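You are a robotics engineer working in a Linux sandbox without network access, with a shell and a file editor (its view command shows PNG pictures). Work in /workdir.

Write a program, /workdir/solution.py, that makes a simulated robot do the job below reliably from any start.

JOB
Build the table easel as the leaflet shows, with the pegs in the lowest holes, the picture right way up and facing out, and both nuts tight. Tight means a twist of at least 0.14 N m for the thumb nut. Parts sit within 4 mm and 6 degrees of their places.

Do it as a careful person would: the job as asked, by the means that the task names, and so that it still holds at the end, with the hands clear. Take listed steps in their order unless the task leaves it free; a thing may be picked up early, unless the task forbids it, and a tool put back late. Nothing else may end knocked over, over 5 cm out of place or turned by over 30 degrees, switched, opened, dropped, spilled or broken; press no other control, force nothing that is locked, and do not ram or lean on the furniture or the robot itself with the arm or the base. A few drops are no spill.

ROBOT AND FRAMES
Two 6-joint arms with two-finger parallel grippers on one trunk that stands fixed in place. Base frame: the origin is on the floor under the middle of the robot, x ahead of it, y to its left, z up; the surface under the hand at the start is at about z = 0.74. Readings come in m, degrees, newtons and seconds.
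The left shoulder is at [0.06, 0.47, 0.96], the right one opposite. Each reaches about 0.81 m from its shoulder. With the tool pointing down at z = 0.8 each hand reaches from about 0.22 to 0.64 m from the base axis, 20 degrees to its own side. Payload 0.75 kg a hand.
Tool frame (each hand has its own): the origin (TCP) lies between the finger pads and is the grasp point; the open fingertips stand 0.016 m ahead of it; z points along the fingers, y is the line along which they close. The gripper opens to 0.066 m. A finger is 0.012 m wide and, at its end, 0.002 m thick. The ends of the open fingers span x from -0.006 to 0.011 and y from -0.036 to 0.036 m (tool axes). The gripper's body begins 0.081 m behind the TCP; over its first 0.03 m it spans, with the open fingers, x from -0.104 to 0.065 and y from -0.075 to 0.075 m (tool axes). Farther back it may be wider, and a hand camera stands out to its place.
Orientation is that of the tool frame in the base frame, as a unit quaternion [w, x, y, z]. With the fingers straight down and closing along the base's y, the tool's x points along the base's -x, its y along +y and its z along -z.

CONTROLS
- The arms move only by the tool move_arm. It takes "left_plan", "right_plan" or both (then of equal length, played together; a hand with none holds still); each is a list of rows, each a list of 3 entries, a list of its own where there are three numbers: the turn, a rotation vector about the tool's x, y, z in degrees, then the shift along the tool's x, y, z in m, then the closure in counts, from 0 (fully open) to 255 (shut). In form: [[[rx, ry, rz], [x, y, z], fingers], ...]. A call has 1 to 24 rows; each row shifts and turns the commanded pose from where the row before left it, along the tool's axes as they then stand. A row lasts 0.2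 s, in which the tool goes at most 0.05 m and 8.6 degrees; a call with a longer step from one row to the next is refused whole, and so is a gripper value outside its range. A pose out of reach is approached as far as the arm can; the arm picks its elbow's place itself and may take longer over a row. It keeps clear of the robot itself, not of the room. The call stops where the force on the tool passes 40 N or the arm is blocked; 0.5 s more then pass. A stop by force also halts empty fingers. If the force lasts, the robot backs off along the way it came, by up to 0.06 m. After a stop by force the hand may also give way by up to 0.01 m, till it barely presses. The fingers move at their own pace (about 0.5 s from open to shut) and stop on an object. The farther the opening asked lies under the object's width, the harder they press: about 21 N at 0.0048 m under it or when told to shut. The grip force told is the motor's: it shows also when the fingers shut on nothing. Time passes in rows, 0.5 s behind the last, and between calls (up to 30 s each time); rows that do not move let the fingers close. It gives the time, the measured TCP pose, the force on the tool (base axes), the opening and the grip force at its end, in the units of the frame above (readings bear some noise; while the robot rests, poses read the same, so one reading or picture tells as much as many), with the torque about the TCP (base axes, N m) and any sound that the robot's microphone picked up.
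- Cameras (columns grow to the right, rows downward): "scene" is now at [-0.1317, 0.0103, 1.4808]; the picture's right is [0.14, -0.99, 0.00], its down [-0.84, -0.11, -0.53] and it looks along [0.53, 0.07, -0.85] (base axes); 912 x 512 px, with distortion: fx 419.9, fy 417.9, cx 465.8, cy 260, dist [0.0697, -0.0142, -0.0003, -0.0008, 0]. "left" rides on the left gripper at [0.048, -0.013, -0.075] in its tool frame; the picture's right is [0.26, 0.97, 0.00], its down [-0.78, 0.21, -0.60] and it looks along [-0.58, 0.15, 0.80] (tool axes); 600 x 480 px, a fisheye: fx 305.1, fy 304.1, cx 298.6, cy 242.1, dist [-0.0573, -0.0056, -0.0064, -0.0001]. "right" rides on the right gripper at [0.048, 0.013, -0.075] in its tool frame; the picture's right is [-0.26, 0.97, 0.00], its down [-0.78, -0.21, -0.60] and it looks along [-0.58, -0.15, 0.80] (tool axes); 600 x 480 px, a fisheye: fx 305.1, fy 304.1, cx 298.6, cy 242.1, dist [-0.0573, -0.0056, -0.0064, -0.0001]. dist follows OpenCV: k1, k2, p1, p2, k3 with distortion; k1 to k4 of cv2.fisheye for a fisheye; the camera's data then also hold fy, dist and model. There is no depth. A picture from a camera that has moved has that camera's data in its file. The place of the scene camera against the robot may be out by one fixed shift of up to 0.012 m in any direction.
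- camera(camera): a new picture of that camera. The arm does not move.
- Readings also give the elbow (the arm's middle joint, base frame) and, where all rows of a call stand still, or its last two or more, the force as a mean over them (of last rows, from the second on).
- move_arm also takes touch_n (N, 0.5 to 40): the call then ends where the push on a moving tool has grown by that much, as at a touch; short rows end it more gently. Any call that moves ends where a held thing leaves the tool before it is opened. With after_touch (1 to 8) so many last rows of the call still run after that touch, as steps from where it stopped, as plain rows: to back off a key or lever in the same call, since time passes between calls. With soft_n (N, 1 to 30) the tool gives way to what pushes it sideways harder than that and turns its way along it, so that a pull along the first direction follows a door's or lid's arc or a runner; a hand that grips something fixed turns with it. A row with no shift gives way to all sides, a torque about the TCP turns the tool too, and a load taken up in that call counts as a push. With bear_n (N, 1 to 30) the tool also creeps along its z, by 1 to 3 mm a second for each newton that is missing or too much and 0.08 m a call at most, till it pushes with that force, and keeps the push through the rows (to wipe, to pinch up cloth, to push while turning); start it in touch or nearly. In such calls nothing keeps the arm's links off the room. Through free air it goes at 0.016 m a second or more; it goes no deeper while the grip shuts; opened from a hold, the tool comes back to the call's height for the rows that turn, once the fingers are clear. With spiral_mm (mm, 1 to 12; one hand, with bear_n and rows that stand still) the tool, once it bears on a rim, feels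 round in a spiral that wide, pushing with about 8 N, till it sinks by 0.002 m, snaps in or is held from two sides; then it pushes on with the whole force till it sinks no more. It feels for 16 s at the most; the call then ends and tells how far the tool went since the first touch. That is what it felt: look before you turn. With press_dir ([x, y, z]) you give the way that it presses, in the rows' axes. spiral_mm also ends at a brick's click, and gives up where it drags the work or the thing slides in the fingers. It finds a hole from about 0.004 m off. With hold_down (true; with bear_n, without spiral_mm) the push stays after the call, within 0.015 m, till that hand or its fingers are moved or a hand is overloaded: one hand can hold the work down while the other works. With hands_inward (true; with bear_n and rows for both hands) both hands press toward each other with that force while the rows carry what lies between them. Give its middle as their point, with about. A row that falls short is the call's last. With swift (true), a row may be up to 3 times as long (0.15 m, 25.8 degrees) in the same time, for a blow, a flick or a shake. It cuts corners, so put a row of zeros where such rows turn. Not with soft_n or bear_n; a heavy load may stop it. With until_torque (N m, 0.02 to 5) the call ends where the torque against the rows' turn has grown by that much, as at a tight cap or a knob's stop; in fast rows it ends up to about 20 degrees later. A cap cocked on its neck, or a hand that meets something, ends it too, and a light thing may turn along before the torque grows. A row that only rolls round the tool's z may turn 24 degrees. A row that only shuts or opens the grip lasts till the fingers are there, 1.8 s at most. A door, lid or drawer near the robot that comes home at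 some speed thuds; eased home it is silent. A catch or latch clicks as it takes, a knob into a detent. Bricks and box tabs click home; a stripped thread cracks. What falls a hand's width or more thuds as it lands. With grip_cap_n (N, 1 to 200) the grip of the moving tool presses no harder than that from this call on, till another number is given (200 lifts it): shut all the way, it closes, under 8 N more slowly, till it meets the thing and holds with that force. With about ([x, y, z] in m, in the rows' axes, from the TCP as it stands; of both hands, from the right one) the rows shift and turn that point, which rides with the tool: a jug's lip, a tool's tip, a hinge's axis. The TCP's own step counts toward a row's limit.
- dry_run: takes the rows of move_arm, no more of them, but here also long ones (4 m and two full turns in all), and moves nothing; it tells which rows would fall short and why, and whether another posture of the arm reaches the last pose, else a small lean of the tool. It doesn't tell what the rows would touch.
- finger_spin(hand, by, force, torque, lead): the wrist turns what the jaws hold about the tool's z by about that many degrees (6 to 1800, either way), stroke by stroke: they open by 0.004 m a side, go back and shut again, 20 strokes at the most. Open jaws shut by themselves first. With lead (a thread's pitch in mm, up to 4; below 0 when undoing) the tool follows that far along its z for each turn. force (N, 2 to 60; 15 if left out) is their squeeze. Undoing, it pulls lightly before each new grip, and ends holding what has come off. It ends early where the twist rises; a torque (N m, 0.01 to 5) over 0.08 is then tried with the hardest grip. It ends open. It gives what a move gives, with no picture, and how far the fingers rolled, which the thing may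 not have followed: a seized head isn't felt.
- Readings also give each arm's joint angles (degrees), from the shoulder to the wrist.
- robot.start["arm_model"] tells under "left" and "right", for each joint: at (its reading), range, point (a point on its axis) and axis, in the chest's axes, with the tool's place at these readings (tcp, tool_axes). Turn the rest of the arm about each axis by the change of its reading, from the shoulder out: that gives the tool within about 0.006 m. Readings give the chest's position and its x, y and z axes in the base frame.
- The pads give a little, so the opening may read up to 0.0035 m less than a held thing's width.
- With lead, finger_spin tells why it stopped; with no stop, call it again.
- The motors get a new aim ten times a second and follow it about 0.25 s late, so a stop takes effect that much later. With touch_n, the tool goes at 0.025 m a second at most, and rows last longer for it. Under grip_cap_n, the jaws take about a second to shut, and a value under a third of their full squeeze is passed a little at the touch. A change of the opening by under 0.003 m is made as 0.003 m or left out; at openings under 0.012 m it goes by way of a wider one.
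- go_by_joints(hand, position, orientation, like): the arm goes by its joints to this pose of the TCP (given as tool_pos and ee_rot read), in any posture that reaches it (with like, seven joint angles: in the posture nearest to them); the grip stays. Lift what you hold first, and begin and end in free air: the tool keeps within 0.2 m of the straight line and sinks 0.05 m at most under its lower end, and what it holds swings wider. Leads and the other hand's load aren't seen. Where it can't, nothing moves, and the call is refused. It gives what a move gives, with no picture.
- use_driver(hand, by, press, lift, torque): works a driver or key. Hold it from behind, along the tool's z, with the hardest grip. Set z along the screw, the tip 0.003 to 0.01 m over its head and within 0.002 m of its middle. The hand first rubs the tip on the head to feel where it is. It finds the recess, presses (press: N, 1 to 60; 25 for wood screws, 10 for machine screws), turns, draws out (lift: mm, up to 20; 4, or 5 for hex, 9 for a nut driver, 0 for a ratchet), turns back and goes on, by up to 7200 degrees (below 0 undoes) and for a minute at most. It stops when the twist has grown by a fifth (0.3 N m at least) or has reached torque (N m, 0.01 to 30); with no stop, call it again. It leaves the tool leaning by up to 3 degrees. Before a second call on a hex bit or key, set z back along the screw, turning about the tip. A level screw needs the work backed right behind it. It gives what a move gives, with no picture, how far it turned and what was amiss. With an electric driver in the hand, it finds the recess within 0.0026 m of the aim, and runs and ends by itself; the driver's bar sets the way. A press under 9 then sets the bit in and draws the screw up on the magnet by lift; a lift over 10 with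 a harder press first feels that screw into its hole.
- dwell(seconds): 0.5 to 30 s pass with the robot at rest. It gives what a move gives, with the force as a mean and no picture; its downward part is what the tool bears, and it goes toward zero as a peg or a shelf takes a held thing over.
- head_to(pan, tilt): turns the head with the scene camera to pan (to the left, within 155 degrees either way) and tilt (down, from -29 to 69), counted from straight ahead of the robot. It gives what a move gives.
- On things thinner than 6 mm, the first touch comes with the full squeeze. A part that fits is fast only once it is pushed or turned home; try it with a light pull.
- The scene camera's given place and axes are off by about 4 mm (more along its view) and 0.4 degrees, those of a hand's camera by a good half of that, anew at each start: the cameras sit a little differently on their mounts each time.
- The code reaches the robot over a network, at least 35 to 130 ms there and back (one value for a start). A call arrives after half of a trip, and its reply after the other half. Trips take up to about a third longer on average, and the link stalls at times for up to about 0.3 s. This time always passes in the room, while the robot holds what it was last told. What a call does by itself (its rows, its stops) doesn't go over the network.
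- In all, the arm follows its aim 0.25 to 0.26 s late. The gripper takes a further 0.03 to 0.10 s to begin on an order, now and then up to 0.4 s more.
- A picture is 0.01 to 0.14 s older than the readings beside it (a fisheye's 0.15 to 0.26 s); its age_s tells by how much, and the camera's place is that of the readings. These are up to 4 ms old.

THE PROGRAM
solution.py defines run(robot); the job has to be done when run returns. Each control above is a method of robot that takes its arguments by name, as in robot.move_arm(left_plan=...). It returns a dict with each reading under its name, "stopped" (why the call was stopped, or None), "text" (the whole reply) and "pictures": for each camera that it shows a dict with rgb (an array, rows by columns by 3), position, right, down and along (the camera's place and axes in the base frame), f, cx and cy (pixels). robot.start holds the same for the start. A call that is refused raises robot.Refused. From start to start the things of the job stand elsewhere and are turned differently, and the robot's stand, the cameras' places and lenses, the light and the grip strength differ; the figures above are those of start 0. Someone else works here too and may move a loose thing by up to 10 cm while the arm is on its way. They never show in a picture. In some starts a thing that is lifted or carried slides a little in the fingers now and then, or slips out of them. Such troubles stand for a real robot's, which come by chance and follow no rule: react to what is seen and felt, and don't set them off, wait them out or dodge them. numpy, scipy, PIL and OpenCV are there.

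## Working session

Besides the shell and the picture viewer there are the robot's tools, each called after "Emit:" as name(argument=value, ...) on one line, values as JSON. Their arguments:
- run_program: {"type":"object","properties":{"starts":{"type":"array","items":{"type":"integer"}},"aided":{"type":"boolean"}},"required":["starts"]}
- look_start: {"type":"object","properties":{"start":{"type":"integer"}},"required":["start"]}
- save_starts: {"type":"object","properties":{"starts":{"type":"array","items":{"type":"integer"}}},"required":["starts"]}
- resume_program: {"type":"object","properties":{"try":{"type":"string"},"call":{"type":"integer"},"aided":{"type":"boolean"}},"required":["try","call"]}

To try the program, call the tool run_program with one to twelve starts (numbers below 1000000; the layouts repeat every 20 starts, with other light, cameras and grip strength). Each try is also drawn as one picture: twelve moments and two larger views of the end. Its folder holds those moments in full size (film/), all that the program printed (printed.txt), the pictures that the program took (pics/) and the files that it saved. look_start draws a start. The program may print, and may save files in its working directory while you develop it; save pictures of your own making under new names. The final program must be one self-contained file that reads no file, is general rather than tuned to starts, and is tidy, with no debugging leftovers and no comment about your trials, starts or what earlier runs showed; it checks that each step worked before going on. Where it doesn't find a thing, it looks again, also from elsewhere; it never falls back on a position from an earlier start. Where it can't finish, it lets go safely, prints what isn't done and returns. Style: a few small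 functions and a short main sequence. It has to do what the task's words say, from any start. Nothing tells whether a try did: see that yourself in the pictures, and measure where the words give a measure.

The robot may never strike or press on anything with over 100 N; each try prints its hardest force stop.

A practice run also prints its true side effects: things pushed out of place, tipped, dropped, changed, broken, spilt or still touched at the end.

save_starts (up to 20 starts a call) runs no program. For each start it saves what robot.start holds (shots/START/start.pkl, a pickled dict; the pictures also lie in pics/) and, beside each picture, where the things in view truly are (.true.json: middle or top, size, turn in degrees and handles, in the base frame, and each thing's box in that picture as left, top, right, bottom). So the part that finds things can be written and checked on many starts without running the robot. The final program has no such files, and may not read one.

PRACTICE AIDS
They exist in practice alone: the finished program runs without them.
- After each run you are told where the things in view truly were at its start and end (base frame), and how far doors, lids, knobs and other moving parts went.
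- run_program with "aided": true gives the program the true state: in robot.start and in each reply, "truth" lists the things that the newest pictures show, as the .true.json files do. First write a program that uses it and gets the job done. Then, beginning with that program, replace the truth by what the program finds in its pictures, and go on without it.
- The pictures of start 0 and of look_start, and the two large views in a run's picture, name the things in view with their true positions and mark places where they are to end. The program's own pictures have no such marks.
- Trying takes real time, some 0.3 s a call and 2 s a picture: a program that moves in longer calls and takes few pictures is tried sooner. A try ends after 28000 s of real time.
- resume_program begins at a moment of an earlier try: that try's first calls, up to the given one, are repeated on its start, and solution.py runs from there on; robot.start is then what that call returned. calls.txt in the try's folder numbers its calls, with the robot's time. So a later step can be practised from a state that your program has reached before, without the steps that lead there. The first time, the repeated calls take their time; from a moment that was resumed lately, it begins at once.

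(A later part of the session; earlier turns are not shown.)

```bash
cd /workdir; cat src/d_move.py src/e_world.py
```

```text
# ---------------------------------------------------------------- the arms

WOBBLE = (0.6, 0.6, 0.6, 0.12, 0.12, 0.12)
SWING = np.array([9, 9, 7, 4, 5, 3])
OPEN, PAD = 66.0, np.array([3.8, 0, 16.4])


class Obstacles:
    """A snapshot of (shape, pose) pairs to keep clear of."""

    def __init__(self, placed):
        self.faces, self.starts = planes(placed)
        self.points = np.vstack([at(T, shape.probes) for shape, T in placed]).astype(np.float32)

    def gap(self, placed):
        """The least distance to these (shape, pose) pairs, up to 30 mm."""
        points = np.vstack([at(T, shape.probes) for shape, T in placed]).astype(np.float32)
        near = self.points[((self.points > points.min(0) - 30) & (self.points < points.max(0) + 30)).all(1)]
        return min(np.maximum.reduceat(faces[:, :3] @ spots.T + faces[:, 3:], starts).min(initial=30)
                   for spots, (faces, starts) in ((points, (self.faces, self.starts)), (near, planes(placed))))


def slack(q):
    """How many degrees the joints are from their limits and the palm from the forearm. A straight elbow is unsteady."""
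    return min((q - LOW).min(), (HIGH - q).min(), HIGH[4] + 25 * np.cos(q[5] * RAD) - q[4], (q[2] - 14) / 5)


class Arm:
    def __init__(self, cell, name, side):
        self.cell, self.name, self.side = cell, name, side
        self.mount = pose((60, 470 * side, 960))
        self.links = [Frame(None, self.mount, (5, 5, 2, 0.1, 0.1, 0))]
        for (_, axis), sigma, shape in zip(LINKS, (1.5, 0.8, 0.8, 4, 2, 2), (None, UPPER_ARM, FOREARM, None, None, None)):
            self.links.append(Frame(self.links[-1], pose(), np.r_[0, 0, 0, axis * sigma], shape))
        self.hand = Frame(self.links[-1], pose(), WOBBLE, PALM)
        self.jaws = [Frame(self.hand, pose(), 0, shape) for shape in FINGERS + KNUCKLES]
        self.bulk = [self.links[2], self.links[3], self.hand] + self.jaws
        self.q, self.held, self.opening, self.trim = np.zeros(6), None, OPEN, np.zeros((2, 6))
        self.read(cell.robot.start)
        seat = inv(self.hand.T) @ camera_pose(cell.robot.start["pictures"][name])
        self.eye = Frame(self.hand, seat, (2.5, 2.5, 2.5, 0.25, 0.25, 0.25))
        self.clasp = Frame(self.hand, pose(PAD - Z * 5))
        self.stalk = Frame(self.hand, pose(Y * seat[1, 3]), 0, STALK)

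    def read(self, reply):
        """Takes over the readings; the tool's position refines the rounded joint angles."""
        self.angles = reply[self.name + "_joint angles"]
        q = np.delete(self.angles, 2) * np.where([1, 0, 0, 1, 0, 1], -self.side, 1)
        poses = chain(self.mount, q)
        J, miss = jacobian(poses, poses[-1][:3, 3])[0], np.multiply(reply[self.name + "_tool_pos"], 1000) - poses[-1][:3, 3]
        q = q + J.T @ np.linalg.solve(J @ J.T + 20 * np.eye(3), miss)
        self.hand.forget(np.exp(-norm(q - self.q) / 40), WOBBLE)
        self.q, self.width = q, reply[self.name + "_grip_width"] * 1000
        self.squeeze, self.torque = reply[self.name + "_grip_force"], reply[self.name + "_wrist_torque"]
        for link, (offset, axis), angle in zip(self.links[1:], LINKS, q):
            link.nominal = pose(offset, axis * angle)
        for jaw, side in zip(self.jaws, (1, -1, 1, -1)):
            jaw.nominal = pose(Y * side * self.width / 2)

    @property
    def bias(self):
        """What the joints' true angles have over their readings."""
        return np.array([Frame.error[link.slot][3:].sum() for link in self.links[1:]])

    def solve(self, T):
        """The joint readings at which the tool truly has this pose, or None."""
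        q = inverse(inv(self.links[0].T) @ T @ inv(self.hand.offset))
        return None if q is None or slack(q - self.bias) < 0 else q - self.bias

    def tool(self, q):
        return chain(self.links[0].T, q + self.bias)[-1] @ self.hand.offset

    def grasper(self, T, width):
        """The (shape, pose) pairs of the hand at this pose and opening."""
        jaws = [(jaw.shape, T @ pose(Y * side * width / 2)) for jaw, side in zip(self.jaws, (1, -1, 1, -1))]
        return [(PALM, T), (STALK, T @ self.stalk.nominal)] + jaws

    def body(self, q, width, load=None):
        """The same with the forearm, at these readings, and with a load given in the tool's frame."""
        poses = chain(self.links[0].T, q + self.bias)
        T = poses[-1] @ self.hand.offset
        return [(FOREARM, poses[2])] + self.grasper(T, width) + ([(load[0], T @ load[1])] if load else [])

    @property
    def load(self):
        return self.held and (self.held.shape, inv(self.hand.T) @ self.held.T)

    def lead(self, q, way):
        """How far the aim has to lie ahead of joints that move this way, for their sag and friction."""
        poses = chain(pose(), q * (0, 1, 1, 1, 1, 1))
        weight = 0.008 * poses[2][0, 3] + 0.011 * at(poses[5], -Z * 140)[0]
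        sag = np.array([0, -0.15 * weight, -0.1, 0, 0, 0])
        friction = np.array([0.15, 0.15 + 0.17 * abs(weight), 0.4, 0.25, 0.25, 0.25])
        return sag + self.trim[0] + way * (friction + self.trim[1])

    def anchor(self):
        """Commands the present pose outright, so that the aim from which the rows count is known."""
        T = chain(self.mount, self.q + self.lead(self.q, np.zeros(6)))[-1]
        position, (x, y, z, w) = T[:3, 3].round(1), Rotation.from_matrix(T[:3, :3]).as_quat().round(4)
        self.aim = pose(position, Rotation.from_quat([x, y, z, w]).as_rotvec() / RAD)
        self.cell.note(self.cell.robot.go_by_joints(hand=self.name, position=(position / 1000).tolist(), orientation=[w, x, y, z],
                                                    like=self.angles))

    def rows_to(self, q, way):
        """Rows that bring the aim there; they are rounded as the robot rounds them."""
        goal, rows = chain(self.mount, q + self.lead(q, way))[-1], []
        step = inv(self.aim) @ goal
        for left in range(int(max(norm(step[:3, 3]) / 45, norm(spin_of(step)) / 8)) + 1, 0, -1):
            step = inv(self.aim) @ goal
            spin, shift = (spin_of(step) / left).round(2), (step[:3, 3] / left).round(1)
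            self.aim = self.aim @ pose(shift, spin)
            rows.append([spin.tolist(), (shift / 1000).tolist(), self.closure])
        return rows

    @property
    def closure(self):
        return int(np.clip(round(255 * (1 - self.opening / OPEN)), 0, 255))

    def send(self, rows, **options):
        for first in range(0, len(rows), 24):
            reply = self.cell.note(self.cell.robot.move_arm(**{self.name + "_plan": rows[first:first + 24]}, **options))
            if reply["stopped"] or "now the measured" in reply["text"]:
                self.aim = chain(self.mount, self.q)[-1]
                raise Trouble(f"the {self.name} arm was stopped: {reply['stopped']}")

    def drive(self, path, learn=False):
        """Follows joint waypoints, one for each row. With learn, the way is free and the miss trims the lead."""
        rows, last, way = [], self.q, np.zeros(6)
        for q in path:
            moving = abs(q - last) * SWING > 0.3
            new = np.where(moving, np.sign(q - last), way)
            if len(path) > 1 and new[1] != way[1]:
                rows += self.rows_to(last, new)
            last, way = np.where(moving, q, last), new
            rows += self.rows_to(last, way)
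        self.send(rows)
        if learn:
            miss = np.clip(last - self.q, -0.6, 0.6) * 0.2
            self.trim = np.clip(self.trim * 0.97 + [miss * abs(way), miss * way], -0.8, 0.8)

    def follow(self, poses, learn=False):
        path = [self.solve(T) for T in poses]
        if any(q is None for q in path):
            raise Trouble(f"the {self.name} arm does not reach")
        self.drive(path, learn)

    def slide(self, T, pace=8, learn=False):
        self.follow(line(self.hand.T, T, pace), learn)

    def nudge(self, T, point, learn=False):
        """A short move of this point of the tool. The shoulder sticks and slips, so the other joints stand in for it."""
        q = self.solve(T)
        if q is None or norm(at(T, point) - at(self.hand.T, point)) > 12:
            return self.slide(T, learn=learn)
        poses = chain(self.mount, q)
        shift, spin = jacobian(poses, at(poses[-1], point))
        J = np.vstack([shift, spin * 0.3])
        spared = np.insert(np.linalg.lstsq(np.delete(J, 1, 1), J[:, 1], rcond=None)[0], 1, -1) * (q[1] - self.q[1])
        self.drive([q + spared * (norm(spin @ spared) < 1 and abs(spared).max() < 3)], learn)

    def settle(self, T, point, within, tries=6):
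        """Moves the tool through free air till this point of it is where the pose would have it."""
        for _ in range(tries):
            if norm(at(self.hand.T, point) - at(T, point)) < within and norm(spin_of(inv(T) @ self.hand.T)) < 1.2:
                return
            self.nudge(T, point, learn=True)

    def rest(self):
        """Takes the strain off the joints, so that they do not creep."""
        self.send(self.rows_to(self.q, np.zeros(6)))

    def grip(self, opening, force=200):
        self.opening = opening
        self.send([[[0, 0, 0], [0, 0, 0], self.closure]], grip_cap_n=force)

    def hold(self, part):
        T, self.held = part.T, part
        self.clasp.forget(0, 0)
        part.put(self.clasp, inv(self.clasp.T) @ T, 0)

    def route(self, goal):
        """Joint waypoints of a free way to the goal, from two random trees."""
        obstacles, load = self.cell.obstacles(self, self.held), self.load
        ends = [(q, obstacles.gap(self.body(q, self.width, load))) for q in (self.q, goal)]

        def free(a, b):
            for q in rng.permutation(np.linspace(a, b, int(norm((b - a) * SWING) / 14) + 2)[1:]):
                margin = min([16] + [gap - 2 + norm((q - end) * SWING) / 12 for end, gap in ends])
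                if slack(q) < min(0, slack(self.q)) or obstacles.gap(self.body(q, self.width, load)) < margin:
                    return False
            return True

        trees, path = ([[self.q]], [[goal]]), [self.q, goal] if free(self.q, goal) else None
        for attempt in range(0 if path else 600):
            own, other = trees[attempt % 2], trees[1 - attempt % 2]
            stem = own[rng.integers(len(own))]
            q = stem[-1] + rng.random() * 0.5 * (other[0][0] - stem[-1]) + rng.normal((0, -40, -20, 0, 0, 0), 70) / SWING
            if free(stem[-1], q):
                own.append(stem + [q])
                twig = min(other, key=lambda t: norm((t[-1] - q) * SWING))
                if free(q, twig[-1]):
                    path = (own[-1] + twig[::-1])[::-1 if attempt % 2 else 1]
                    break
        if not path:
            raise Trouble(f"no free way for the {self.name} arm")
        for k in range(len(path) - 2, 0, -1):
            if free(path[k - 1], path[k + 1]):
                del path[k]
        return path

    def travel(self, goal):
        if goal is None:
            raise Trouble(f"the {self.name} arm does not reach")
        path, pace = self.route(goal), 22 if self.held else 32
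        self.drive([q for a, b in zip(path, path[1:]) for q in np.linspace(a, b, int(norm((b - a) * SWING) / pace) + 2)[1:]])
        self.drive([goal], learn=True)



    def visit(self, goals):
        """Goes to the first of these postures to which there is a way."""
        for goal in goals[:4]:
            with suppress(Trouble):
                return self.travel(goal)
# ---------------------------------------------------------------- the work place

PLATFORM = Shape([box((-200, 182), (-700, 700), (600, 835))] + pair(drum(85, 836, 930, 8) + X * 60, 470), spacing=25)
SURROUNDINGS = Shape([box((-200, 600), (-900, 700), (-60, -9)), box((205, 315), (-255, -115), (-9, 18)),
                      box((-200, 200), (-900, -470), (-9, 60)),
                      np.vstack([box((180, 450), (-50, 520), [-9]), box((235, 450), (-50, 520), [265])])], spacing=25)
SNUG = (0.6, 0.6, 0.2, 0.2, 0.2, 0.3)


class Cell:
    """The robot and what it knows of the things before it."""

    def __init__(self, robot):
        self.robot, self.lenses = robot, robot.start["pictures"]
        self.left, self.right = self.arms = Arm(self, "left", 1), Arm(self, "right", -1)
        self.head = Frame(None, camera_pose(self.lenses["scene"]), (6, 6, 6, 0.35, 0.35, 0.35))
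        self.platform = Frame(None, pose(), 0, PLATFORM)
        self.board = board = Frame(None, pose((420, 0, 749)), (70, 50, 1, 0, 0, 2), BOARD)
        self.base = Frame(board, pose(X * 30), SNUG, BASE)
        self.stand = Frame(self.base, BEAM @ pose(-Z * MORTISE_DEPTH))
        self.uprights = [Frame(board, pose((125, y, 20), -Y * 90), 0.3, UPRIGHT) for y in (165, 215)]
        self.pegs = [Frame(board, pose((35.5, y, 27.8), -Y * 94), (0.4, 0.4, 0.6, 1, 1.5, 0), PEG) for y in (287, 343)]
        self.clamp = Frame(board, pose((-3.5, -265, 9.5)), SNUG, CLAMP)
        self.canvas = Frame(board, pose((125, -265, 0)), SNUG, CANVAS)
        self.scene = [board, self.base, self.clamp, self.canvas] + self.uprights + self.pegs
        self.ledge, self.rail, self.pot, *self.nuts = [Frame(board, pose(), 0, s) for s in (LEDGE, RAIL, POT, NUT, NUT)]

    def note(self, reply):
        for arm in self.arms:
            arm.read(reply)
        return reply

    @property
    def easel(self):
        return [part for part in self.scene if part.parent in (self.base, self.stand)]

    def other(self, arm):
        return self.right if arm is self.left else self.left

    def obstacles(self, arm, *ignored, also=()):
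        """What this arm has to keep clear of; with no arm, only the things."""
        things = self.scene + [self.platform] + (self.other(arm).bulk + [self.other(arm).stalk] if arm else [])
        return Obstacles([(t.shape, t.T) for t in things if t not in ignored] + [(SURROUNDINGS, self.board.T), *also])

    def view(self, arm=None):
        """A new picture from an arm's camera or from the head."""
        name = arm.name if arm else "scene"
        picture = self.robot.camera(camera=name)["pictures"][name]
        blockers = self.left.bulk + self.right.bulk + [a.stalk for a in self.arms if a is not arm] + [self.platform]
        return View(picture, arm.eye if arm else self.head, blockers)

    def look(self, arms, *groups):
        """Takes pictures with these arms; fits these (bodies, doubts) in turn, then all the other things."""
        for arm in arms:
            arm.rest()
        views = [self.view(arm) for arm in arms]
        shares = [refit(views, bodies, self.scene, doubts) for bodies, doubts in groups]
        fit(views, [b for b in self.scene if not any(b in bodies for bodies, _ in groups)], self.scene)
        self.views = [view.fix() for view in views]
        return shares

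    def viewpoints(self, arm, point, distances, obstacles, margin, count):
        """Free postures from which the arm's camera has the point in the clear part of its picture."""
        seat, found = inv(arm.hand.T) @ arm.eye.T, []
        sight = inv(aimed(seat[:3, 3], (-0.33, -seat[1, 3] / 130, 0.94), Y))
        for _ in range(150 * count):
            back = unit(rng.normal(size=3) * 0.8 + Z * 0.4 + unit(arm.mount[:3, 3] - point) * 0.7)
            q = arm.solve(aimed(point + back * rng.uniform(*distances), rng.normal(-back, 0.12), rng.normal(size=3)) @ sight)
            if back[2] > -0.1 and q is not None and slack(q) > 4 and obstacles.gap(arm.body(q, OPEN)) > margin:
                view = View(self.lenses[arm.name], None, None)
                view.fixed = arm.tool(q) @ seat, [p for p in arm.body(q, OPEN) if p[0] is not STALK] + [(b.shape, b.T) for b in self.other(arm).bulk]
                found.append((q, view))
                if len(found) == count:
                    break
        return found

    def park(self, arm):
        home = arm.solve(aimed((290, 490 * arm.side, 1010), (0.1, 0, -1), Y))
        if abs(arm.q - home).max() > 4:
            arm.travel(home)
```

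```bash
cd /workdir; cat src/f_find.py src/g_plan.py src/h_hand.py
```

```text
# ---------------------------------------------------------------- finding things

FLAT = np.zeros(3)
RESTS = {BASE: [(FLAT, 0)], LEDGE: [(FLAT, 0)], CANVAS: [(FLAT, 0)], CLAMP: [(FLAT, 9.5), (Y * 7, 2.5)],
         RAIL: [(FLAT, 0), (FLAT, 9), (Y * 90, 11)], POT: [(FLAT, 0), (Y * 87, 21)], PEG: [(Y * 90, 7.6)],
         NUT: [(FLAT, 0), (X * 180, 15), (Y * 90, 13.5)],
         UPRIGHT: [(spin, height) for spin in (Y * 90, np.full(3, 69.28)) for height in (8, 20)]}


def guesses(cell, shape, views, centre, reach):
    """Resting poses round the centre (in the board's frame), the likeliest first."""
    board, found, steps = cell.board.T, [], np.arange(-reach, reach + 1, 5.0)
    spots = np.array([(x, y, -9 * (abs(x) > 165 or abs(y) > 405)) for x in steps + centre[0] for y in steps + centre[1]])
    for spin, height in RESTS[shape]:
        round_ = shape in (POT, NUT) and not spin[1]
        for yaw in [0] if round_ else np.arange(0, 360, np.clip(500 / np.ptp(shape.corners, axis=0).max(), 4, 20)):
            T, score = pose(Z * height, Z * yaw) @ turn(spin), 0
            T = pose(-at(T, shape.middle) * (1, 1, 0)) @ T
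            for view in views:
                k = np.flatnonzero(shape.outline(at(inv(board @ pose((*centre[:2], 0)) @ T), view.T[:3, 3])))
                k = k[np.linspace(0, len(k) - 1, 40).astype(int)]
                points = at(board, at(T, shape.points[k]) + spots[:, None])
                pixels = view.project(points)
                along = view.project(points + shape.along[k] @ (board @ T)[:3, :3].T) - pixels
                score += view.edge_strength(pixels, along[..., ::-1] * (1, -1), 2).mean(1)
            found += [(score[k], pose(spots[k]) @ T) for k in np.argsort(-score)[:40 if round_ else 3]]
    return [T for _, T in sorted(found, key=lambda f: -f[0])]


def locate(cell, part, views, centre, reach):
    """Tries to make out a part round the centre, lying flat or else tilted, and puts it in the scene."""
    shape, obstacles, tried, best = part.shape, cell.obstacles(None, cell.board), [], (0.58, None, None)
    tilt = 14 if shape in (POT, NUT, PEG) else 3
    for T in guesses(cell, shape, views, centre, reach):
        if len(tried) == 8:
            break
        alike = any(norm(at(T, shape.corners) - at(old, shape.corners), axis=1).max() < 12 for old in tried)
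        taken = any(norm(at(other.T, other.shape.middle) - at(cell.board.T @ T, shape.middle)) < 18 for other in cell.scene[1:])
        if not alike and not taken and obstacles.gap([(shape, cell.board.T @ pose(Z * 4) @ T)]) > -5:
            tried.append(T)
            for sigma, doubt in (((4, 4, 0.5, 0.5, 0.5, 3), 0), ((4, 4, 4, tilt, tilt, 3), 0.06)):
                part.lay(cell.board, T, sigma)
                share, count = fit(views, [part], cell.scene + [part])[part]
                if share * count / (count + 25) - doubt > best[0]:
                    best = share * count / (count + 25) - doubt, inv(cell.board.T) @ part.T, np.minimum(sigma, (1.5,) * 3 + (3, 3, 1))
    if best[1] is not None:
        part.lay(cell.board, *best[1:])
        fit(views, [part], cell.scene + [part])
        cell.scene.append(part)
    log('locate',names(cell)[part],round(best[0],2),six(inv(cell.board.T)@part.T))
    return part in cell.scene


def seek(cell, part, centre, reach):
    """Looks for a part round the centre from ever new sides."""
    if part in cell.scene:
        cell.scene.remove(part)
    point, views = at(cell.board.T, (*centre[:2], 0)), []
    arm = min((a for a in cell.arms if not a.held), key=lambda a: norm(a.mount[:3, 3] - point))
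    spots = point + rng.uniform(-reach, reach, (300, 3)) * (1, 1, 0) + Z * 8
    worth, others = np.exp(-(norm(spots - point, axis=1) / reach) ** 2), [(b.shape, b.T) for b in cell.scene]
    cell.park(cell.other(arm))
    arm.grip(OPEN)
    for _ in range(6):
        choice = cell.viewpoints(arm, rng.choice(spots, p=worth / worth.sum()), (190, 330), cell.obstacles(arm), 29, 25)
        ranked = sorted(choice, key=lambda c: -worth @ c[1].shows(spots, others) * (c[1].T[2, 3] > 900)
                        * min([norm(c[1].T[:3, 3] - view.T[:3, 3]) for view in views] + [120]))
        arm.visit([q for q, _ in ranked])
        cell.look([arm])
        views += cell.views
        worth = worth * np.where(views[-1].shows(spots, others), 0.5, 1)
        if len(views) > 1 and locate(cell, part, views[-3:], centre, reach):
            return
    raise Trouble("a part is not to be found")


def calibrate(cell, arm):
    """Looks at the board from six unlike postures, which shows the arm's true geometry."""
    been, views = [], []
    for y, distances in zip((130, 200, 60, 300, 20, 260), [(330, 380)] * 2 + [(220, 320)] * 4):
        choice = cell.viewpoints(arm, at(cell.board.T, Y * y * arm.side), distances, cell.obstacles(arm), 29, 25)
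        ranked = sorted(choice, key=lambda c: -min([norm(c[0] - old) for old in been] + [60]) * (c[1].T[2, 2] < -0.4)
                        * sum(map(len, c[1].edges(cell.scene, cell.scene).values())) ** 0.5)
        arm.visit([q for q, _ in ranked])
        been.append(arm.q)
        cell.look([arm], (arm.jaws[:2], []))
        views += cell.views
    return views


def survey(cell):
    """Calibrates the arms and finds the parts that have no fixed place on the board."""
    fit([cell.view()], cell.scene, cell.scene)
    for arm in cell.arms:
        arm.anchor()
        cell.park(arm)
    views = []
    for arm in cell.arms:
        views += calibrate(cell, arm)
        cell.park(arm)
    for part, centre, reach in ((cell.ledge, (-100, -265, 0), 70), (cell.rail, (60, -265, 0), 70), (cell.pot, (0, 340, 0), 150),
                                *((nut, (-50, 340, 0), 130) for nut in cell.nuts)):
        views.sort(key=lambda view: -unit(at(inv(view.T) @ cell.board.T, centre))[2])
        if not locate(cell, part, views[:3], centre, reach):
            seek(cell, part, centre, reach)


# ---------------------------------------------------------------- planning

Grasp = namedtuple("Grasp", "T width cost")


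def pinches(points, closing, toward, leans, width, reach, sides=(1, -1), cost=0):
    """Grasps as tool poses in a part's frame. The fingertips pass the point by reach; the middle is best."""
    return [Grasp(aimed(point, at(turn(closing * lean), toward), closing * side) @ pose(Z * reach - PAD), width,
                  cost + abs(point[1]) / 30) for point, lean, side in product(points, leans, sides)]


TILTS = np.r_[-75:76:15, -52, 52, -67, 67]
GRASPS = {
    UPRIGHT: [g for closing, toward, side in ((Y, X, -1), (X, Y, 1))
              for g in pinches([Z * 100, Z * 135], closing, toward, range(-45, 46, 15), 16, 5, [side])],
    PEG: pinches([Z * 11], Y, -Z, range(0, 91, 15), 15.2, 4),
    POT: pinches([Z * 34], Y, -Z, range(0, 61, 15), 45.5, 5) + pinches([Z * 30], Y, -Z, range(75, 121, 15), 45.5, 5, cost=2),
    NUT: pinches([Z * 11], Y, -Z, range(0, 91, 6), 27.5, 4),
    LEDGE: pinches(box([-10.3], range(-90, 91, 15), [9]), X, -Z, TILTS, 53, 3)
    + pinches(box([-10.3], (-45, 0, 45), [10]), unit(X - Z * 0.12), -Z - X * 0.12, [0], 53, 3, cost=3),
    CLAMP: pinches(box([-8.5], range(-75, 76, 15), [7]), X, -Z, TILTS, 49, 3),
    RAIL: pinches(box([0], range(-70, 71, 14), [7]), X, -Z, TILTS, 22, 3) + pinches([Z * 6], Z, X, TILTS, 12, 4),
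    CANVAS: pinches(box([0], (-80, -25, 0, 25, 80), [112]), X, -Z, TILTS, 15, 4),
}
ROUND = [turn(Z * angle) for angle in range(0, 360, 15)]
ALIKE = {UPRIGHT: ROUND[::12], PEG: ROUND, POT: ROUND, NUT: ROUND, LEDGE: ROUND[:1], CLAMP: ROUND[:1], CANVAS: ROUND[:1],
         RAIL: ROUND[::12] + [T @ pose(Z * 12, X * 180) for T in ROUND[::12]]}


def best_turn(arm, obstacles, shape, grasp, T, way):
    """The cost of a grasp at a part that is at T and moves by way, and the cheapest of the part's symmetries."""
    options, best = [], (np.inf, None)
    for S in ALIKE[shape]:
        tool = T @ S @ grasp.T
        if arm.solve(tool) is not None:
            postures = [arm.solve(P) for P in (tool, tool @ pose(-Z * 35), pose(way / 2) @ tool, pose(way) @ tool)]
            if all(q is not None for q in postures):
                options.append((40 / (min(map(slack, postures)) + 1), S, postures))
    for cost, S, postures in sorted(options, key=lambda option: option[0]):
        worst = 0
        for q in postures:
            if cost + worst < best[0]:
                body = arm.body(q, grasp.width + 9)
                bulk, jaws = obstacles.gap(body[:3]), obstacles.gap(body[3:])
                worst = max(worst, 50 / bulk + 10 / jaws if min(bulk / 2, jaws) > 1.5 else np.inf)
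        if cost + worst < best[0]:
            best = cost + worst, S
    return best


def way_out(obstacles, part):
    """The straight move that frees a part: a peg leaves its hole lengthwise, all else goes up."""
    if part.shape is PEG and obstacles.gap([(PEG, part.T)]) < -2:
        return part.T[:3, 2] * 32
    return Z * 40


def meeting(giver, taker, obstacles, shape, first, second):
    """The cost of passing a part between these two grasps, and the pose in the air where that is done."""
    best = np.inf, None
    hands = Obstacles(giver.grasper(first.T, first.width + 12) + giver.grasper(first.T @ pose(-Z * 20), first.width + 12))
    gap = min(hands.gap(taker.grasper(second.T @ pose(-Z * back), second.width + 16)) for back in (0, 20))
    for _ in range(40 if gap > 3 else 0):
        wanted = [rng.normal((0.4, -0.8 * arm.side, -0.3), 0.35) for arm in (giver, taker)]
        spot, axes = rng.uniform((240, -130, 900), (460, 130, 1130)), [first.T[:3, 2], rng.normal(second.T[:3, 2], 0.2)]
        T = aimed(spot, np.subtract(*wanted), np.add(*wanted)) @ inv(aimed(first.T[:3, 3], np.subtract(*axes), np.add(*axes)))
        postures = [(arm, arm.solve(T @ grasp.T @ pose(-Z * back))) for arm, grasp in ((giver, first), (taker, second)) for back in (0, 40)]
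        if all(q is not None for _, q in postures):
            cost = 60 / (min(slack(q) for _, q in postures) + 1) + 20 / gap
            if cost < best[0] and all(obstacles.gap(arm.body(q, OPEN) + [(shape, T)]) > 25 for arm, q in postures):
                best = cost, T
    return best


def plan(cell, part, goal, way):
    """How to get a part to its goal: an (arm, grasp), or two of them and the pose where the part is passed."""
    shape, obstacles, picks, places = part.shape, cell.obstacles(None, part), {}, {}
    for arm, (k, grasp) in product(cell.arms, enumerate(GRASPS[shape])):
        cost, S = best_turn(arm, obstacles, shape, grasp, part.T, way_out(obstacles, part))
        if S is not None:
            picks[arm, k] = Grasp(S @ grasp.T, grasp.width, cost + grasp.cost)
        cost, S = best_turn(arm, obstacles, shape, grasp, goal, way)
        if S is not None:
            places[arm, k] = grasp._replace(cost=cost + grasp.cost)
    plans = [(grasp.cost + places[key].cost, [(key[0], grasp)], None) for key, grasp in picks.items() if key in places]
    passes = [(first.cost + second.cost + 8 + rng.random(), giver, first, taker, second._replace(T=S @ second.T))
              for ((giver, _), first), ((taker, _), second) in product(picks.items(), places.items())
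              if giver is not taker for S in ALIKE[shape]]
    for tried, (cost, giver, first, taker, second) in enumerate(sorted(passes, key=lambda option: option[0])[:3000]):
        if plans and (tried > 300 or cost > min(option[0] for option in plans)):
            break
        extra, T = meeting(giver, taker, obstacles, shape, first, second)
        if T is not None:
            plans.append((cost + extra, [(giver, first), (taker, second)], T))
    if not plans:
        raise Trouble("no grasp serves")
    return min(plans, key=lambda option: option[0])


# ---------------------------------------------------------------- handling

SHIFTED = (1.5, 1.5, 1.5, 2, 2, 2)
SLIPPED = (0.5, 0.2, 0.5, 0.4, 1, 0.4)


def sight(cell, arms, part, sigma, *others):
    """Looks at a part that may have moved by about sigma, on the table or in the fingers."""
    frame = part.parent if any(arm.held is part for arm in cell.arms) else part
    if min(cell.look(arms, *others, ([part], [(frame, sigma)]))) < 0.45:
        raise Trouble("a part is not where it was")


def pick(cell, arm, part, grasp, force):
    """Grips a part, from where it lies or from the other hand, and lifts it."""
    giver = cell.other(arm) if cell.other(arm).held is part else None
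    obstacles = cell.obstacles(arm, part)
    way = way_out(obstacles, part)
    opening = max(np.minimum(OPEN, grasp.width + np.arange(8, 22, 2)),
                  key=lambda w: min(obstacles.gap(arm.grasper(part.T @ grasp.T, w)), (w - grasp.width) / 2))
    arm.grip(opening)
    arm.travel(arm.solve(part.T @ grasp.T @ pose(-Z * 35)))
    for back, sigma in ((14, SHIFTED), (0, SLIPPED)):
        sight(cell, [arm, giver] if giver else [arm], part, sigma)
        arm.settle(part.T @ grasp.T @ pose(-Z * back), PAD, 1 + back / 14)
    arm.rest()
    arm.grip(0, force)
    if abs(arm.width + 1.5 - grasp.width) > 4:
        raise Trouble("the fingers missed a part")
    arm.hold(part)
    if giver:
        giver.held = None
        withdraw(giver)
    else:
        arm.slide(pose(way) @ arm.hand.T, 5)
    sight(cell, [arm], part, SHIFTED)


def withdraw(arm, margin=12):
    arm.grip(min(OPEN, arm.width + margin))
    arm.slide(arm.hand.T @ pose(-Z * 35))


def fetch(cell, part, goal, way, force):
    """Gets the part into a hand that can bring it to its goal, and gives that arm."""
    _, legs, meeting_place = plan(cell, part, goal, way)
    (arm, grasp), (last, last_grasp) = legs[0], legs[-1]
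    log('plan',names(cell)[part],_,[(a.name,at(g.T,PAD).round(),g.T[:3,2].round(1)) for a,g in legs])
    cell.park(cell.other(arm))
    pick(cell, arm, part, grasp, force)
    if last is not arm:
        arm.travel(arm.solve(meeting_place @ grasp.T))
        pick(cell, last, part, last_grasp, force)
        cell.park(arm)
    return last


def knowledge(view, body, point, radius, scene):
    """What a view tells about the position of the body's edges near the point, as an information matrix."""
    k = view.edges([body], scene).get(body, np.zeros(0, int))
    k = k[norm(at(body.T, body.shape.points[k]) - point, axis=1) < radius]
    _, normals, slope, _ = view.predict(body, k)
    rows = np.einsum("ni,nij->nj", normals, slope[..., :3])
    return rows.T @ rows * min(1, 30 / (len(k) + 1))


def watch(cell, arm, groups, point, radius, tools):
    """Brings the other arm's camera to where it best adds to this arm's, clear of the tool poses to come."""
    helper, own = cell.other(arm), View(cell.lenses[arm.name], arm.eye, arm.bulk)
    swept = [p for T in tools if arm.solve(T) is not None for p in arm.body(arm.solve(T), OPEN, arm.load)]
    known = [0.3 * np.eye(3) + sum(knowledge(own, b, point, radius, cell.scene) for b in group) / 2 for group in groups]
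    choice = cell.viewpoints(helper, point, (100 + radius / 2, 260 + radius), cell.obstacles(helper, also=swept), 20, 50)
    ranked = sorted(choice, key=lambda c: sum(np.trace(inv(info + sum(knowledge(c[1], b, point, radius, cell.scene) for b in group)))
                                              for info, group in zip(known, groups)))
    helper.grip(OPEN)
    helper.visit([q for q, _ in ranked])
```

```bash
cd /workdir; cat src/i_fit.py src/j_nut.py; cat dev/hooks.py dev/build.py dev/s4.py dev/s10.py dev/lib.py
```

```text
# ---------------------------------------------------------------- putting parts in their places

Seat = namedtuple("Seat", "pose entry partners radius")
NUDGED, ROCKED, PLAY = (1, 1, 0, 0, 0, 0.5), (0, 0, 0.05, 0.2, 0.25, 0.3), (0.15, 0.15, 0.1, 0.1, 0.1, 0.1)
CREEP = {PEG: (0.05, 0.05, 0.5, 0.3, 0.3, 0), CANVAS: (0.15, 0.4, 0.1, 0.1, 0.1, 0.1)}


def between(cell, height, ahead=0):
    """The pose midway between the uprights at this height over their feet."""
    right, left = (at(upright.T, Z * height) for upright in cell.uprights)
    return aimed((left + right) / 2, sum(upright.T[:3, 2] for upright in cell.uprights), left - right) @ pose(-X * ahead)


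def stir(cell, arms, part, sigma):
    """Looks at a part and at the easel, which it may have pushed about."""
    fitted = [other for other in cell.easel if other is not part]
    groups = [([cell.base], [(cell.base, NUDGED)]), (fitted, [(cell.stand, ROCKED)] + [(other, CREEP.get(other.shape, PLAY)) for other in fitted])]
    sight(cell, arms, part, sigma, *groups[:1 + bool(fitted)])


class Fitting:
    """A held part on the way to its seat. The part may pivot in the fingers; the hand keeps its attitude."""

    def __init__(self, cell, arm, part, seat):
        self.cell, self.arm, self.part, self.seat = cell, arm, part, seat
        grasp, goal = Grasp(inv(arm.load[1]), arm.width, 0), seat.pose(0)
        _, S = best_turn(arm, cell.obstacles(None, part), part.shape, grasp, goal, goal[:3, 2] * (seat.entry + 15))
        if S is None:
            raise Trouble("a part is held so that it cannot be put in")
        part.nominal = part.nominal @ inv(S)
        self.attitude, self.tip = inv(arm.load[1]), Z * part.shape.corners[:, 2].min()

    @property
    def height(self):
        return (inv(self.seat.pose(0)) @ self.part.T)[2, 3]

    def miss(self, point):
        """How far this point of the part lies beside its way."""
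        return (at(inv(self.seat.pose(self.height)) @ self.part.T, point) - point) * (1, 1, 0)

    def tool(self, height, point, bias=FLAT):
        """The tool's pose at which this point of the part is on its way, at that height."""
        T = self.seat.pose(height) @ self.attitude
        return pose(at(self.seat.pose(height), point + bias) - at(T @ self.arm.load[1], point)) @ T

    def move(self, height, point, bias=FLAT):
        self.arm.nudge(self.tool(height, point, bias), at(self.arm.load[1], point))

    def look(self):
        stir(self.cell, self.cell.arms, self.part, SLIPPED)
        log('   seen %.1f'%self.height,self.miss(self.tip)[:2],spin_of(inv(self.seat.pose(0))@self.part.T),'base',six(inv(self.cell.board.T)@self.cell.base.T)[[0,1,5]])

    def line_up(self, height, within):
        """Hovers before the seat, with the part turned straight if there is room for that."""
        arm, old, self.attitude = self.arm, self.attitude, inv(self.arm.load[1])
        obstacles = self.cell.obstacles(arm, self.part)
        postures = [arm.solve(self.tool(h, self.tip)) for h in (height, 0)]
        if any(q is None or obstacles.gap(arm.body(q, arm.width)[:3]) < 5 for q in postures):
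            self.attitude = old
        arm.settle(self.tool(height, self.tip), at(arm.load[1], self.tip), within)

    def approach(self):
        arm, seat = self.arm, self.seat
        arm.travel(arm.solve(self.tool(seat.entry + 15, self.tip)))
        watch(self.cell, arm, ([self.part], seat.partners), seat.pose(seat.entry)[:3, 3], seat.radius,
              [self.tool(h, self.tip) @ pose(-Z * back) for h in (seat.entry, seat.entry / 2, 0) for back in (0, 35)])
        self.look()
        self.line_up(seat.entry + 5, 2)
        self.look()

    def enter(self):
        """Sets the part against the opening till it goes in."""
        entry = self.seat.entry
        for _ in range(12):
            self.line_up(entry + 2.5, 1)
            bias = FLAT
            for _ in range(4):
                log('   at %.1f'%self.height,self.miss(self.tip)[:2])
                self.move(min(self.height, entry) - 5, self.tip, bias)
                log('   fk %.1f'%self.height,self.miss(self.tip)[:2])
                bias = np.clip(bias - 0.5 * self.miss(self.tip), -2, 2)
                self.look()
                if self.height < entry - 3.5:
                    return
                if norm(self.miss(self.tip)) > 1.8:
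                    break
            self.move(entry + 3, self.tip)
        raise Trouble("a part does not go in")

    def push_home(self):
        """Slides the part on, in long steps while it runs and short ones while it binds."""
        step, stalls, bias = 6, 0, FLAT
        while self.height > 1 + stalls / 2:
            before, clasp = self.height, at(inv(self.part.T) @ self.arm.clasp.T, FLAT)
            self.move(max(before - step, -3), clasp, bias)
            log('   fk %.1f'%self.height,self.miss(clasp)[:2])
            bias = np.clip(0.7 * bias - 0.5 * self.miss(clasp), -2, 2)
            self.look()
            runs = before - self.height > 0.5 * min(step, before)
            step, stalls = (min(2 * step, 45), 0) if runs else (6, stalls + 1)
            if stalls > 5:
                raise Trouble("a part binds")

    def release(self):
        snap(self.cell,'in')
        T, self.arm.held = self.part.T, None
        bearer = self.cell.base if self.part.shape is POT else self.cell.stand
        self.part.put(bearer, inv(bearer.T) @ T, 0.3)
        self.arm.rest()
        withdraw(self.arm, 9)
        stir(self.cell, self.cell.arms, self.part, 1)
        log('final %.1f'%self.height,self.miss(self.tip),spin_of(inv(self.seat.pose(0))@self.part.T),'base',six(inv(self.cell.board.T)@self.cell.base.T))


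def seats(cell):
    """Where each part belongs, in the leaflet's order. A seat's pose is a function of the height over it."""
    def on(parent, T):
        return lambda height: parent.T @ T @ pose(Z * height)

    def across(level, ahead=0):
        return lambda height: between(cell, level + height, ahead)

    ledge = PEG_HOLE + 7.6
    return {
        cell.pot: Seat(on(cell.base, pose((-80, 0, 7.2))), 13.5, [cell.base], 45),
        **{upright: Seat(on(cell.base, BEAM @ pose((0, y, -MORTISE_DEPTH))), MORTISE_DEPTH, [cell.base], 40)
           for upright, y in zip(cell.uprights, (-60, 60))},
        **{peg: Seat(on(upright, pose((-8, 0, PEG_HOLE), -Y * 90)), 25, [upright], 45) for peg, upright in zip(cell.pegs, cell.uprights)},
        cell.ledge: Seat(across(ledge), STUD_TIP - ledge, cell.uprights, 90),
        cell.canvas: Seat(across(ledge + 16, 18), 9, [cell.ledge], 100),
        cell.clamp: Seat(across(ledge + 16 + 127), STUD_TIP - ledge - 16 - 127, cell.uprights, 90),
        cell.rail: Seat(across(SHOULDER), STUD_TIP - SHOULDER, cell.uprights, 90),
        **{nut: Seat(on(upright, pose(Z * (SHOULDER + 12))), STUD_TIP - SHOULDER - 12, [upright], 30)
           for nut, upright in zip(cell.nuts, cell.uprights)},
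    }


def mount(cell, part, seat, force=200):
    goal = seat.pose(0)
    arm = fetch(cell, part, goal, goal[:3, 2] * (seat.entry + 15), force)
    snap(cell,'held')
    fitting = Fitting(cell, arm, part, seat)
    fitting.approach()
    if part.shape is PEG:
        arm.grip(0, 5)
    fitting.enter()
    fitting.push_home()
    fitting.release()


# ---------------------------------------------------------------- truing up

def shove(cell, part, point, way, left):
    """Pushes at this point of a part with shut fingertips, as long as left() tells of over 1 mm to go."""
    others, everything, options = cell.obstacles(None, part), cell.obstacles(None), []
    for arm, _ in product(cell.arms, range(400)):
        T = aimed(point, rng.normal(way, 0.4), rng.normal(size=3)) @ pose(-PAD)
        postures = [arm.solve(part.T @ pose(way * distance) @ T) for distance in (-30, -5, left() + 2)]
        if T[:3, 2] @ way > 0.6 and all(q is not None for q in postures):
            bodies = [arm.body(q, 0) for q in postures]
            room = min(everything.gap(bodies[0]) / 3, everything.gap(bodies[1]), others.gap(bodies[2]), others.gap(bodies[2][:3]) / 4)
            options.append((min(room, *(slack(q) / 2 for q in postures)), arm, T))
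    room, arm, T = max(options, key=lambda option: option[0], default=(0, None, None))
    log('shove',names(cell)[part],left(),room,arm and (arm.name,T[:3,2]))
    if room < 0.5:
        raise Trouble("a part cannot be pushed to its place")

    def tool(distance):
        return part.T @ pose(way * distance) @ T

    cell.park(cell.other(arm))
    arm.grip(0)
    arm.travel(arm.solve(tool(-30)))
    watch(cell, arm, [[part]], at(part.T, point), 45, [tool(-30), tool(0)])
    stir(cell, cell.arms, part, 0.5)
    arm.slide(tool(-5))
    for _ in range(6):
        if left() > 1:
            arm.settle(tool(-3), PAD, 1.5)
            arm.nudge(tool(min(left(), 6) + 1.5 * (part.shape is PEG)), PAD)
            stir(cell, cell.arms, part, 0.5 + 1.5 * np.r_[abs(way), FLAT])
            log('  left',left(),'base',six(inv(cell.board.T)@cell.base.T)[[0,1,5]])
    arm.slide(tool(-30))


def offset(cell, part):
    """A part's pose in the frame of its seat."""
    return inv(seats(cell)[part].pose(0)) @ part.T


def true_up(cell):
    """Pushes back the pegs and the canvas, which creep when the easel is rocked."""
    for peg in cell.pegs:
        if offset(cell, peg)[2, 3] > 2.2:
            shove(cell, peg, (-3, 0, 18), -Z, lambda: offset(cell, peg)[2, 3] - 0.3)
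    side = np.sign(offset(cell, cell.canvas)[1, 3])
    if offset(cell, cell.canvas)[1, 3] * side > 2:
        shove(cell, cell.canvas, (0, 89 * side, 35), -Y * side, lambda: offset(cell, cell.canvas)[1, 3] * side)


# ---------------------------------------------------------------- tightening

TWISTS = pinches([Z * 12], Y, -Z, range(24, 73, 6), 27.5, 5.5)


def widest_swing(cell, nut):
    """The arm that can swing farthest round the nut, and its tool poses in the nut's frame, clockwise."""
    obstacles, swings = cell.obstacles(None, nut), []

    def free(arm, T):
        postures = [arm.solve(nut.T @ pose(Z * height) @ T) for height in (4, -7)]
        return all(q is not None and slack(q) > 4.5 for q in postures) and obstacles.gap(arm.body(postures[1], 42)[:3]) > 8

    for arm, grasp in product(cell.arms, TWISTS):
        flagged = [(free(arm, T), T) for T in (turn(-Z * angle) @ grasp.T for angle in range(0, 360, 5))]
        swings += [(arm, [T for _, T in run][:37]) for ok, run in groupby(flagged * 2, key=lambda f: f[0]) if ok]
    return max(swings, key=lambda swing: len(swing[1]), default=(None, []))


def stroke(cell, arm, nut, swing, force, arms):
    """Grips the nut, turns it through the swing, lets go and swings back. Gives the twist that was read at the end."""
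    stir(cell, arms, nut, (0.3, 0.3, 0.3, 0.1, 0.1, 0))
    arm.settle(nut.T @ swing[0], PAD, 1.5)
    e0=(inv(nut.T)@arm.hand.T@inv(swing[0]))[:3,3]
    arm.rest()
    arm.grip(0, force)
    w=arm.width
    arm.follow([nut.T @ T for T in swing[1:]])
    twist = arm.torque @ nut.T[:3, 2]
    log('stroke',force,'w %.1f %.1f'%(w,arm.width),'err',e0,(inv(nut.T)@arm.hand.T@inv(swing[-1]))[:3,3],'twist %.2f'%twist,arm.squeeze)
    arm.rest()
    arm.grip(42)
    arm.follow([nut.T @ T for T in swing[-2::-1]])
    return twist
import io
CALLS=[0]; MOVES=[]; NOW=[0]; CELL=[None]; SHOTS=[0]; QUIET=[False]
class Spy:
    def __init__(s,robot): s.robot=robot; s.start=robot.start; s.Refused=robot.Refused; s.last=robot.start
    def __getattr__(s,name):
        def call(**kw):
            r=getattr(s.robot,name)(**kw); CALLS[0]+=1; NOW[0]=r.get('t',NOW[0])
            if 'truth' in r and name=='camera': s.truth={**s.__dict__.get('truth',{}),kw['camera']:r['truth']}
            if name!='camera':
                s.last=r
                ex=[x for x in r['text'].split('\n') if not x.startswith(('left_','right_','chest','head','t:','left joints','right joints'))]
                if ex or r['stopped']: log('!!',r['stopped'],ex)
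            return r
        return call
def log(*a): print('[%d %.0fs]'%(CALLS[0],NOW[0]),*a,flush=True)
class P(pickle.Pickler):
    def persistent_id(s,o):
        if isinstance(o,Spy): return 'ROBOT'
        if isinstance(o,Shape) or (isinstance(o,type) and o.__module__==Frame.__module__):
            for k,v in globals().items():
                if v is o: return k
                if k in('FINGERS','KNUCKLES') and o in v: return '%s[%d]'%(k,v.index(o))
def dumps(x): f=io.BytesIO(); P(f).dump(x); return f.getvalue()
def loads(b,robot=None):
    class U(pickle.Unpickler):
        def persistent_load(s,k): return robot if k=='ROBOT' else eval(k,globals())
    return U(io.BytesIO(b)).load()
def snap(c,tag='',extra=None):
    keep=c.lenses,getattr(c,'views',None); c.views=[]
    c.lenses={k:{**p,'rgb':np.zeros(p['rgb'].shape,np.uint8)} for k,p in c.lenses.items()}
    open('snap_%d%s.pkl'%(CALLS[0],tag and '_'+tag),'wb').write(zlib.compress(dumps((c,Frame.every,Frame.error,Frame.cov,CALLS[0],extra)),1)); c.lenses,c.views=keep
def restore(b,robot=None):
    c,Frame.every,Frame.error,Frame.cov,CALLS[0],extra=loads(zlib.decompress(b),robot); CELL[0]=c; c.extra=extra; return c
def bare(v):
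    w=View(v.picture,v.eye,v.blockers); w.fixed=v.fixed; return w
def hook():
    global fit
    look0,fit0,drive0=Cell.look,fit,Arm.drive
    def look(c,arms,*first):
        if SAVE: before=dumps((Frame.error,Frame.cov,[f.nominal for f in Frame.every]))
        r=look0(c,arms,*first); n=names(c)
        log('look',[a.name[0] for a in arms],' '.join('%s %.2f'%('+'.join(n[b] for b in g[0]) if len(g[0])<3 else 'easel',v) for g,v in zip(first,r)))
        cv2.imwrite('look_%04d.jpg'%CALLS[0],np.hstack([overlay(v,c.scene,c.scene,1.5) for v in c.views]),[cv2.IMWRITE_JPEG_QUALITY,85])
        return r
    def drive(a,path,learn=False,**kw):
        q0=a.q; drive0(a,path,learn,**kw); MOVES.append((a.name,q0,np.array(path[-3:]),inverse(inv(a.mount)@a.aim),a.q,learn,bool(a.held)))
    Cell.look,Arm.drive=look,drive
SAVE=False
def state(a,T=None,tag=''):
    r=a.cell.robot.last; e='' if T is None else six(inv(T)@a.hand.T)
    log(tag,a.name[0],'err',e,'q',a.q.round(),'F',r[a.name+'_contact_force'],'w %.1f'%a.width)
def run(robot):
    import traceback
    hook(); robot=Spy(robot)
    if STATE: c=restore(base64.b64decode(STATE),robot); c.note(robot.start) if 'left_tool_pos' in robot.start else 0
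    else: c=CELL[0]=Cell(robot)
    try: steps(c)
    except Exception: print(traceback.format_exc()[-900:])
    snap(c,'end'); pickle.dump(MOVES,open('moves.pkl','wb'))
"usage: build.py steps.py [snapshot]"
import sys,glob,base64
src=''.join(open(f).read() for f in sorted(glob.glob('/workdir/src/[a-y]_*.py')))
st=base64.b64encode(open(glob.glob(sys.argv[2])[0],'rb').read()).decode() if len(sys.argv)>2 else ''
open('/workdir/solution.py','w').write(src+open('/workdir/dev/dbg.py').read()+open('/workdir/dev/hooks.py').read()+open(sys.argv[1]).read()+'\nSTATE=%r\n'%st)
print(len(st),glob.glob(sys.argv[2]) if st else '')
def steps(c):
    if not STATE: survey(c); snap(c,'survey')
    for part,seat in list(seats(c).items())[:LAST]:
        if part.parent is not c.base: mount(c,part,seat,10 if part is c.pot else 200); snap(c,names(c)[part])
LAST=9
def offs(c): return 'pegs %.1f %.1f'%tuple(offset(c,p)[2,3] for p in c.pegs),'canvas',six(offset(c,c.canvas))[:3],'base',six(inv(c.board.T)@c.base.T)[[0,1,5]]
def steps(cell):
    c=cell; arm,nut=cell.left,cell.nuts[1]; swing,=c.extra
    for p in c.pegs: p.loosen((0,0,4,0,0,0))
    watch(c,arm,[c.pegs[:1],c.pegs[1:],[c.canvas]],between(c,PEG_HOLE,20)[:3,3],100,[nut.T@T for T in swing[::3]])
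    for f in (12,12,16,16,200):
        stroke(c,arm,nut,swing,f,c.arms); log(offset(c,nut)[:3,3],*offs(c))
    stir(c,c.arms,nut,.3); log(offset(c,nut)[:3,3],*offs(c))
    withdraw(arm,0); snap(c,'tight')
    true_up(c); log(*offs(c)); snap(c,'true')
import glob,pickle,sys,json,time,os
for f in sorted(glob.glob('/workdir/src/[a-y]_*.py'))+['/workdir/dev/dbg.py','/workdir/dev/hooks.py']: exec(compile(open(f).read(),f,'exec'))
from tools import grid
def load(p): return restore(open(sorted(glob.glob('/workdir/runs/'+p))[-1],'rb').read())
```

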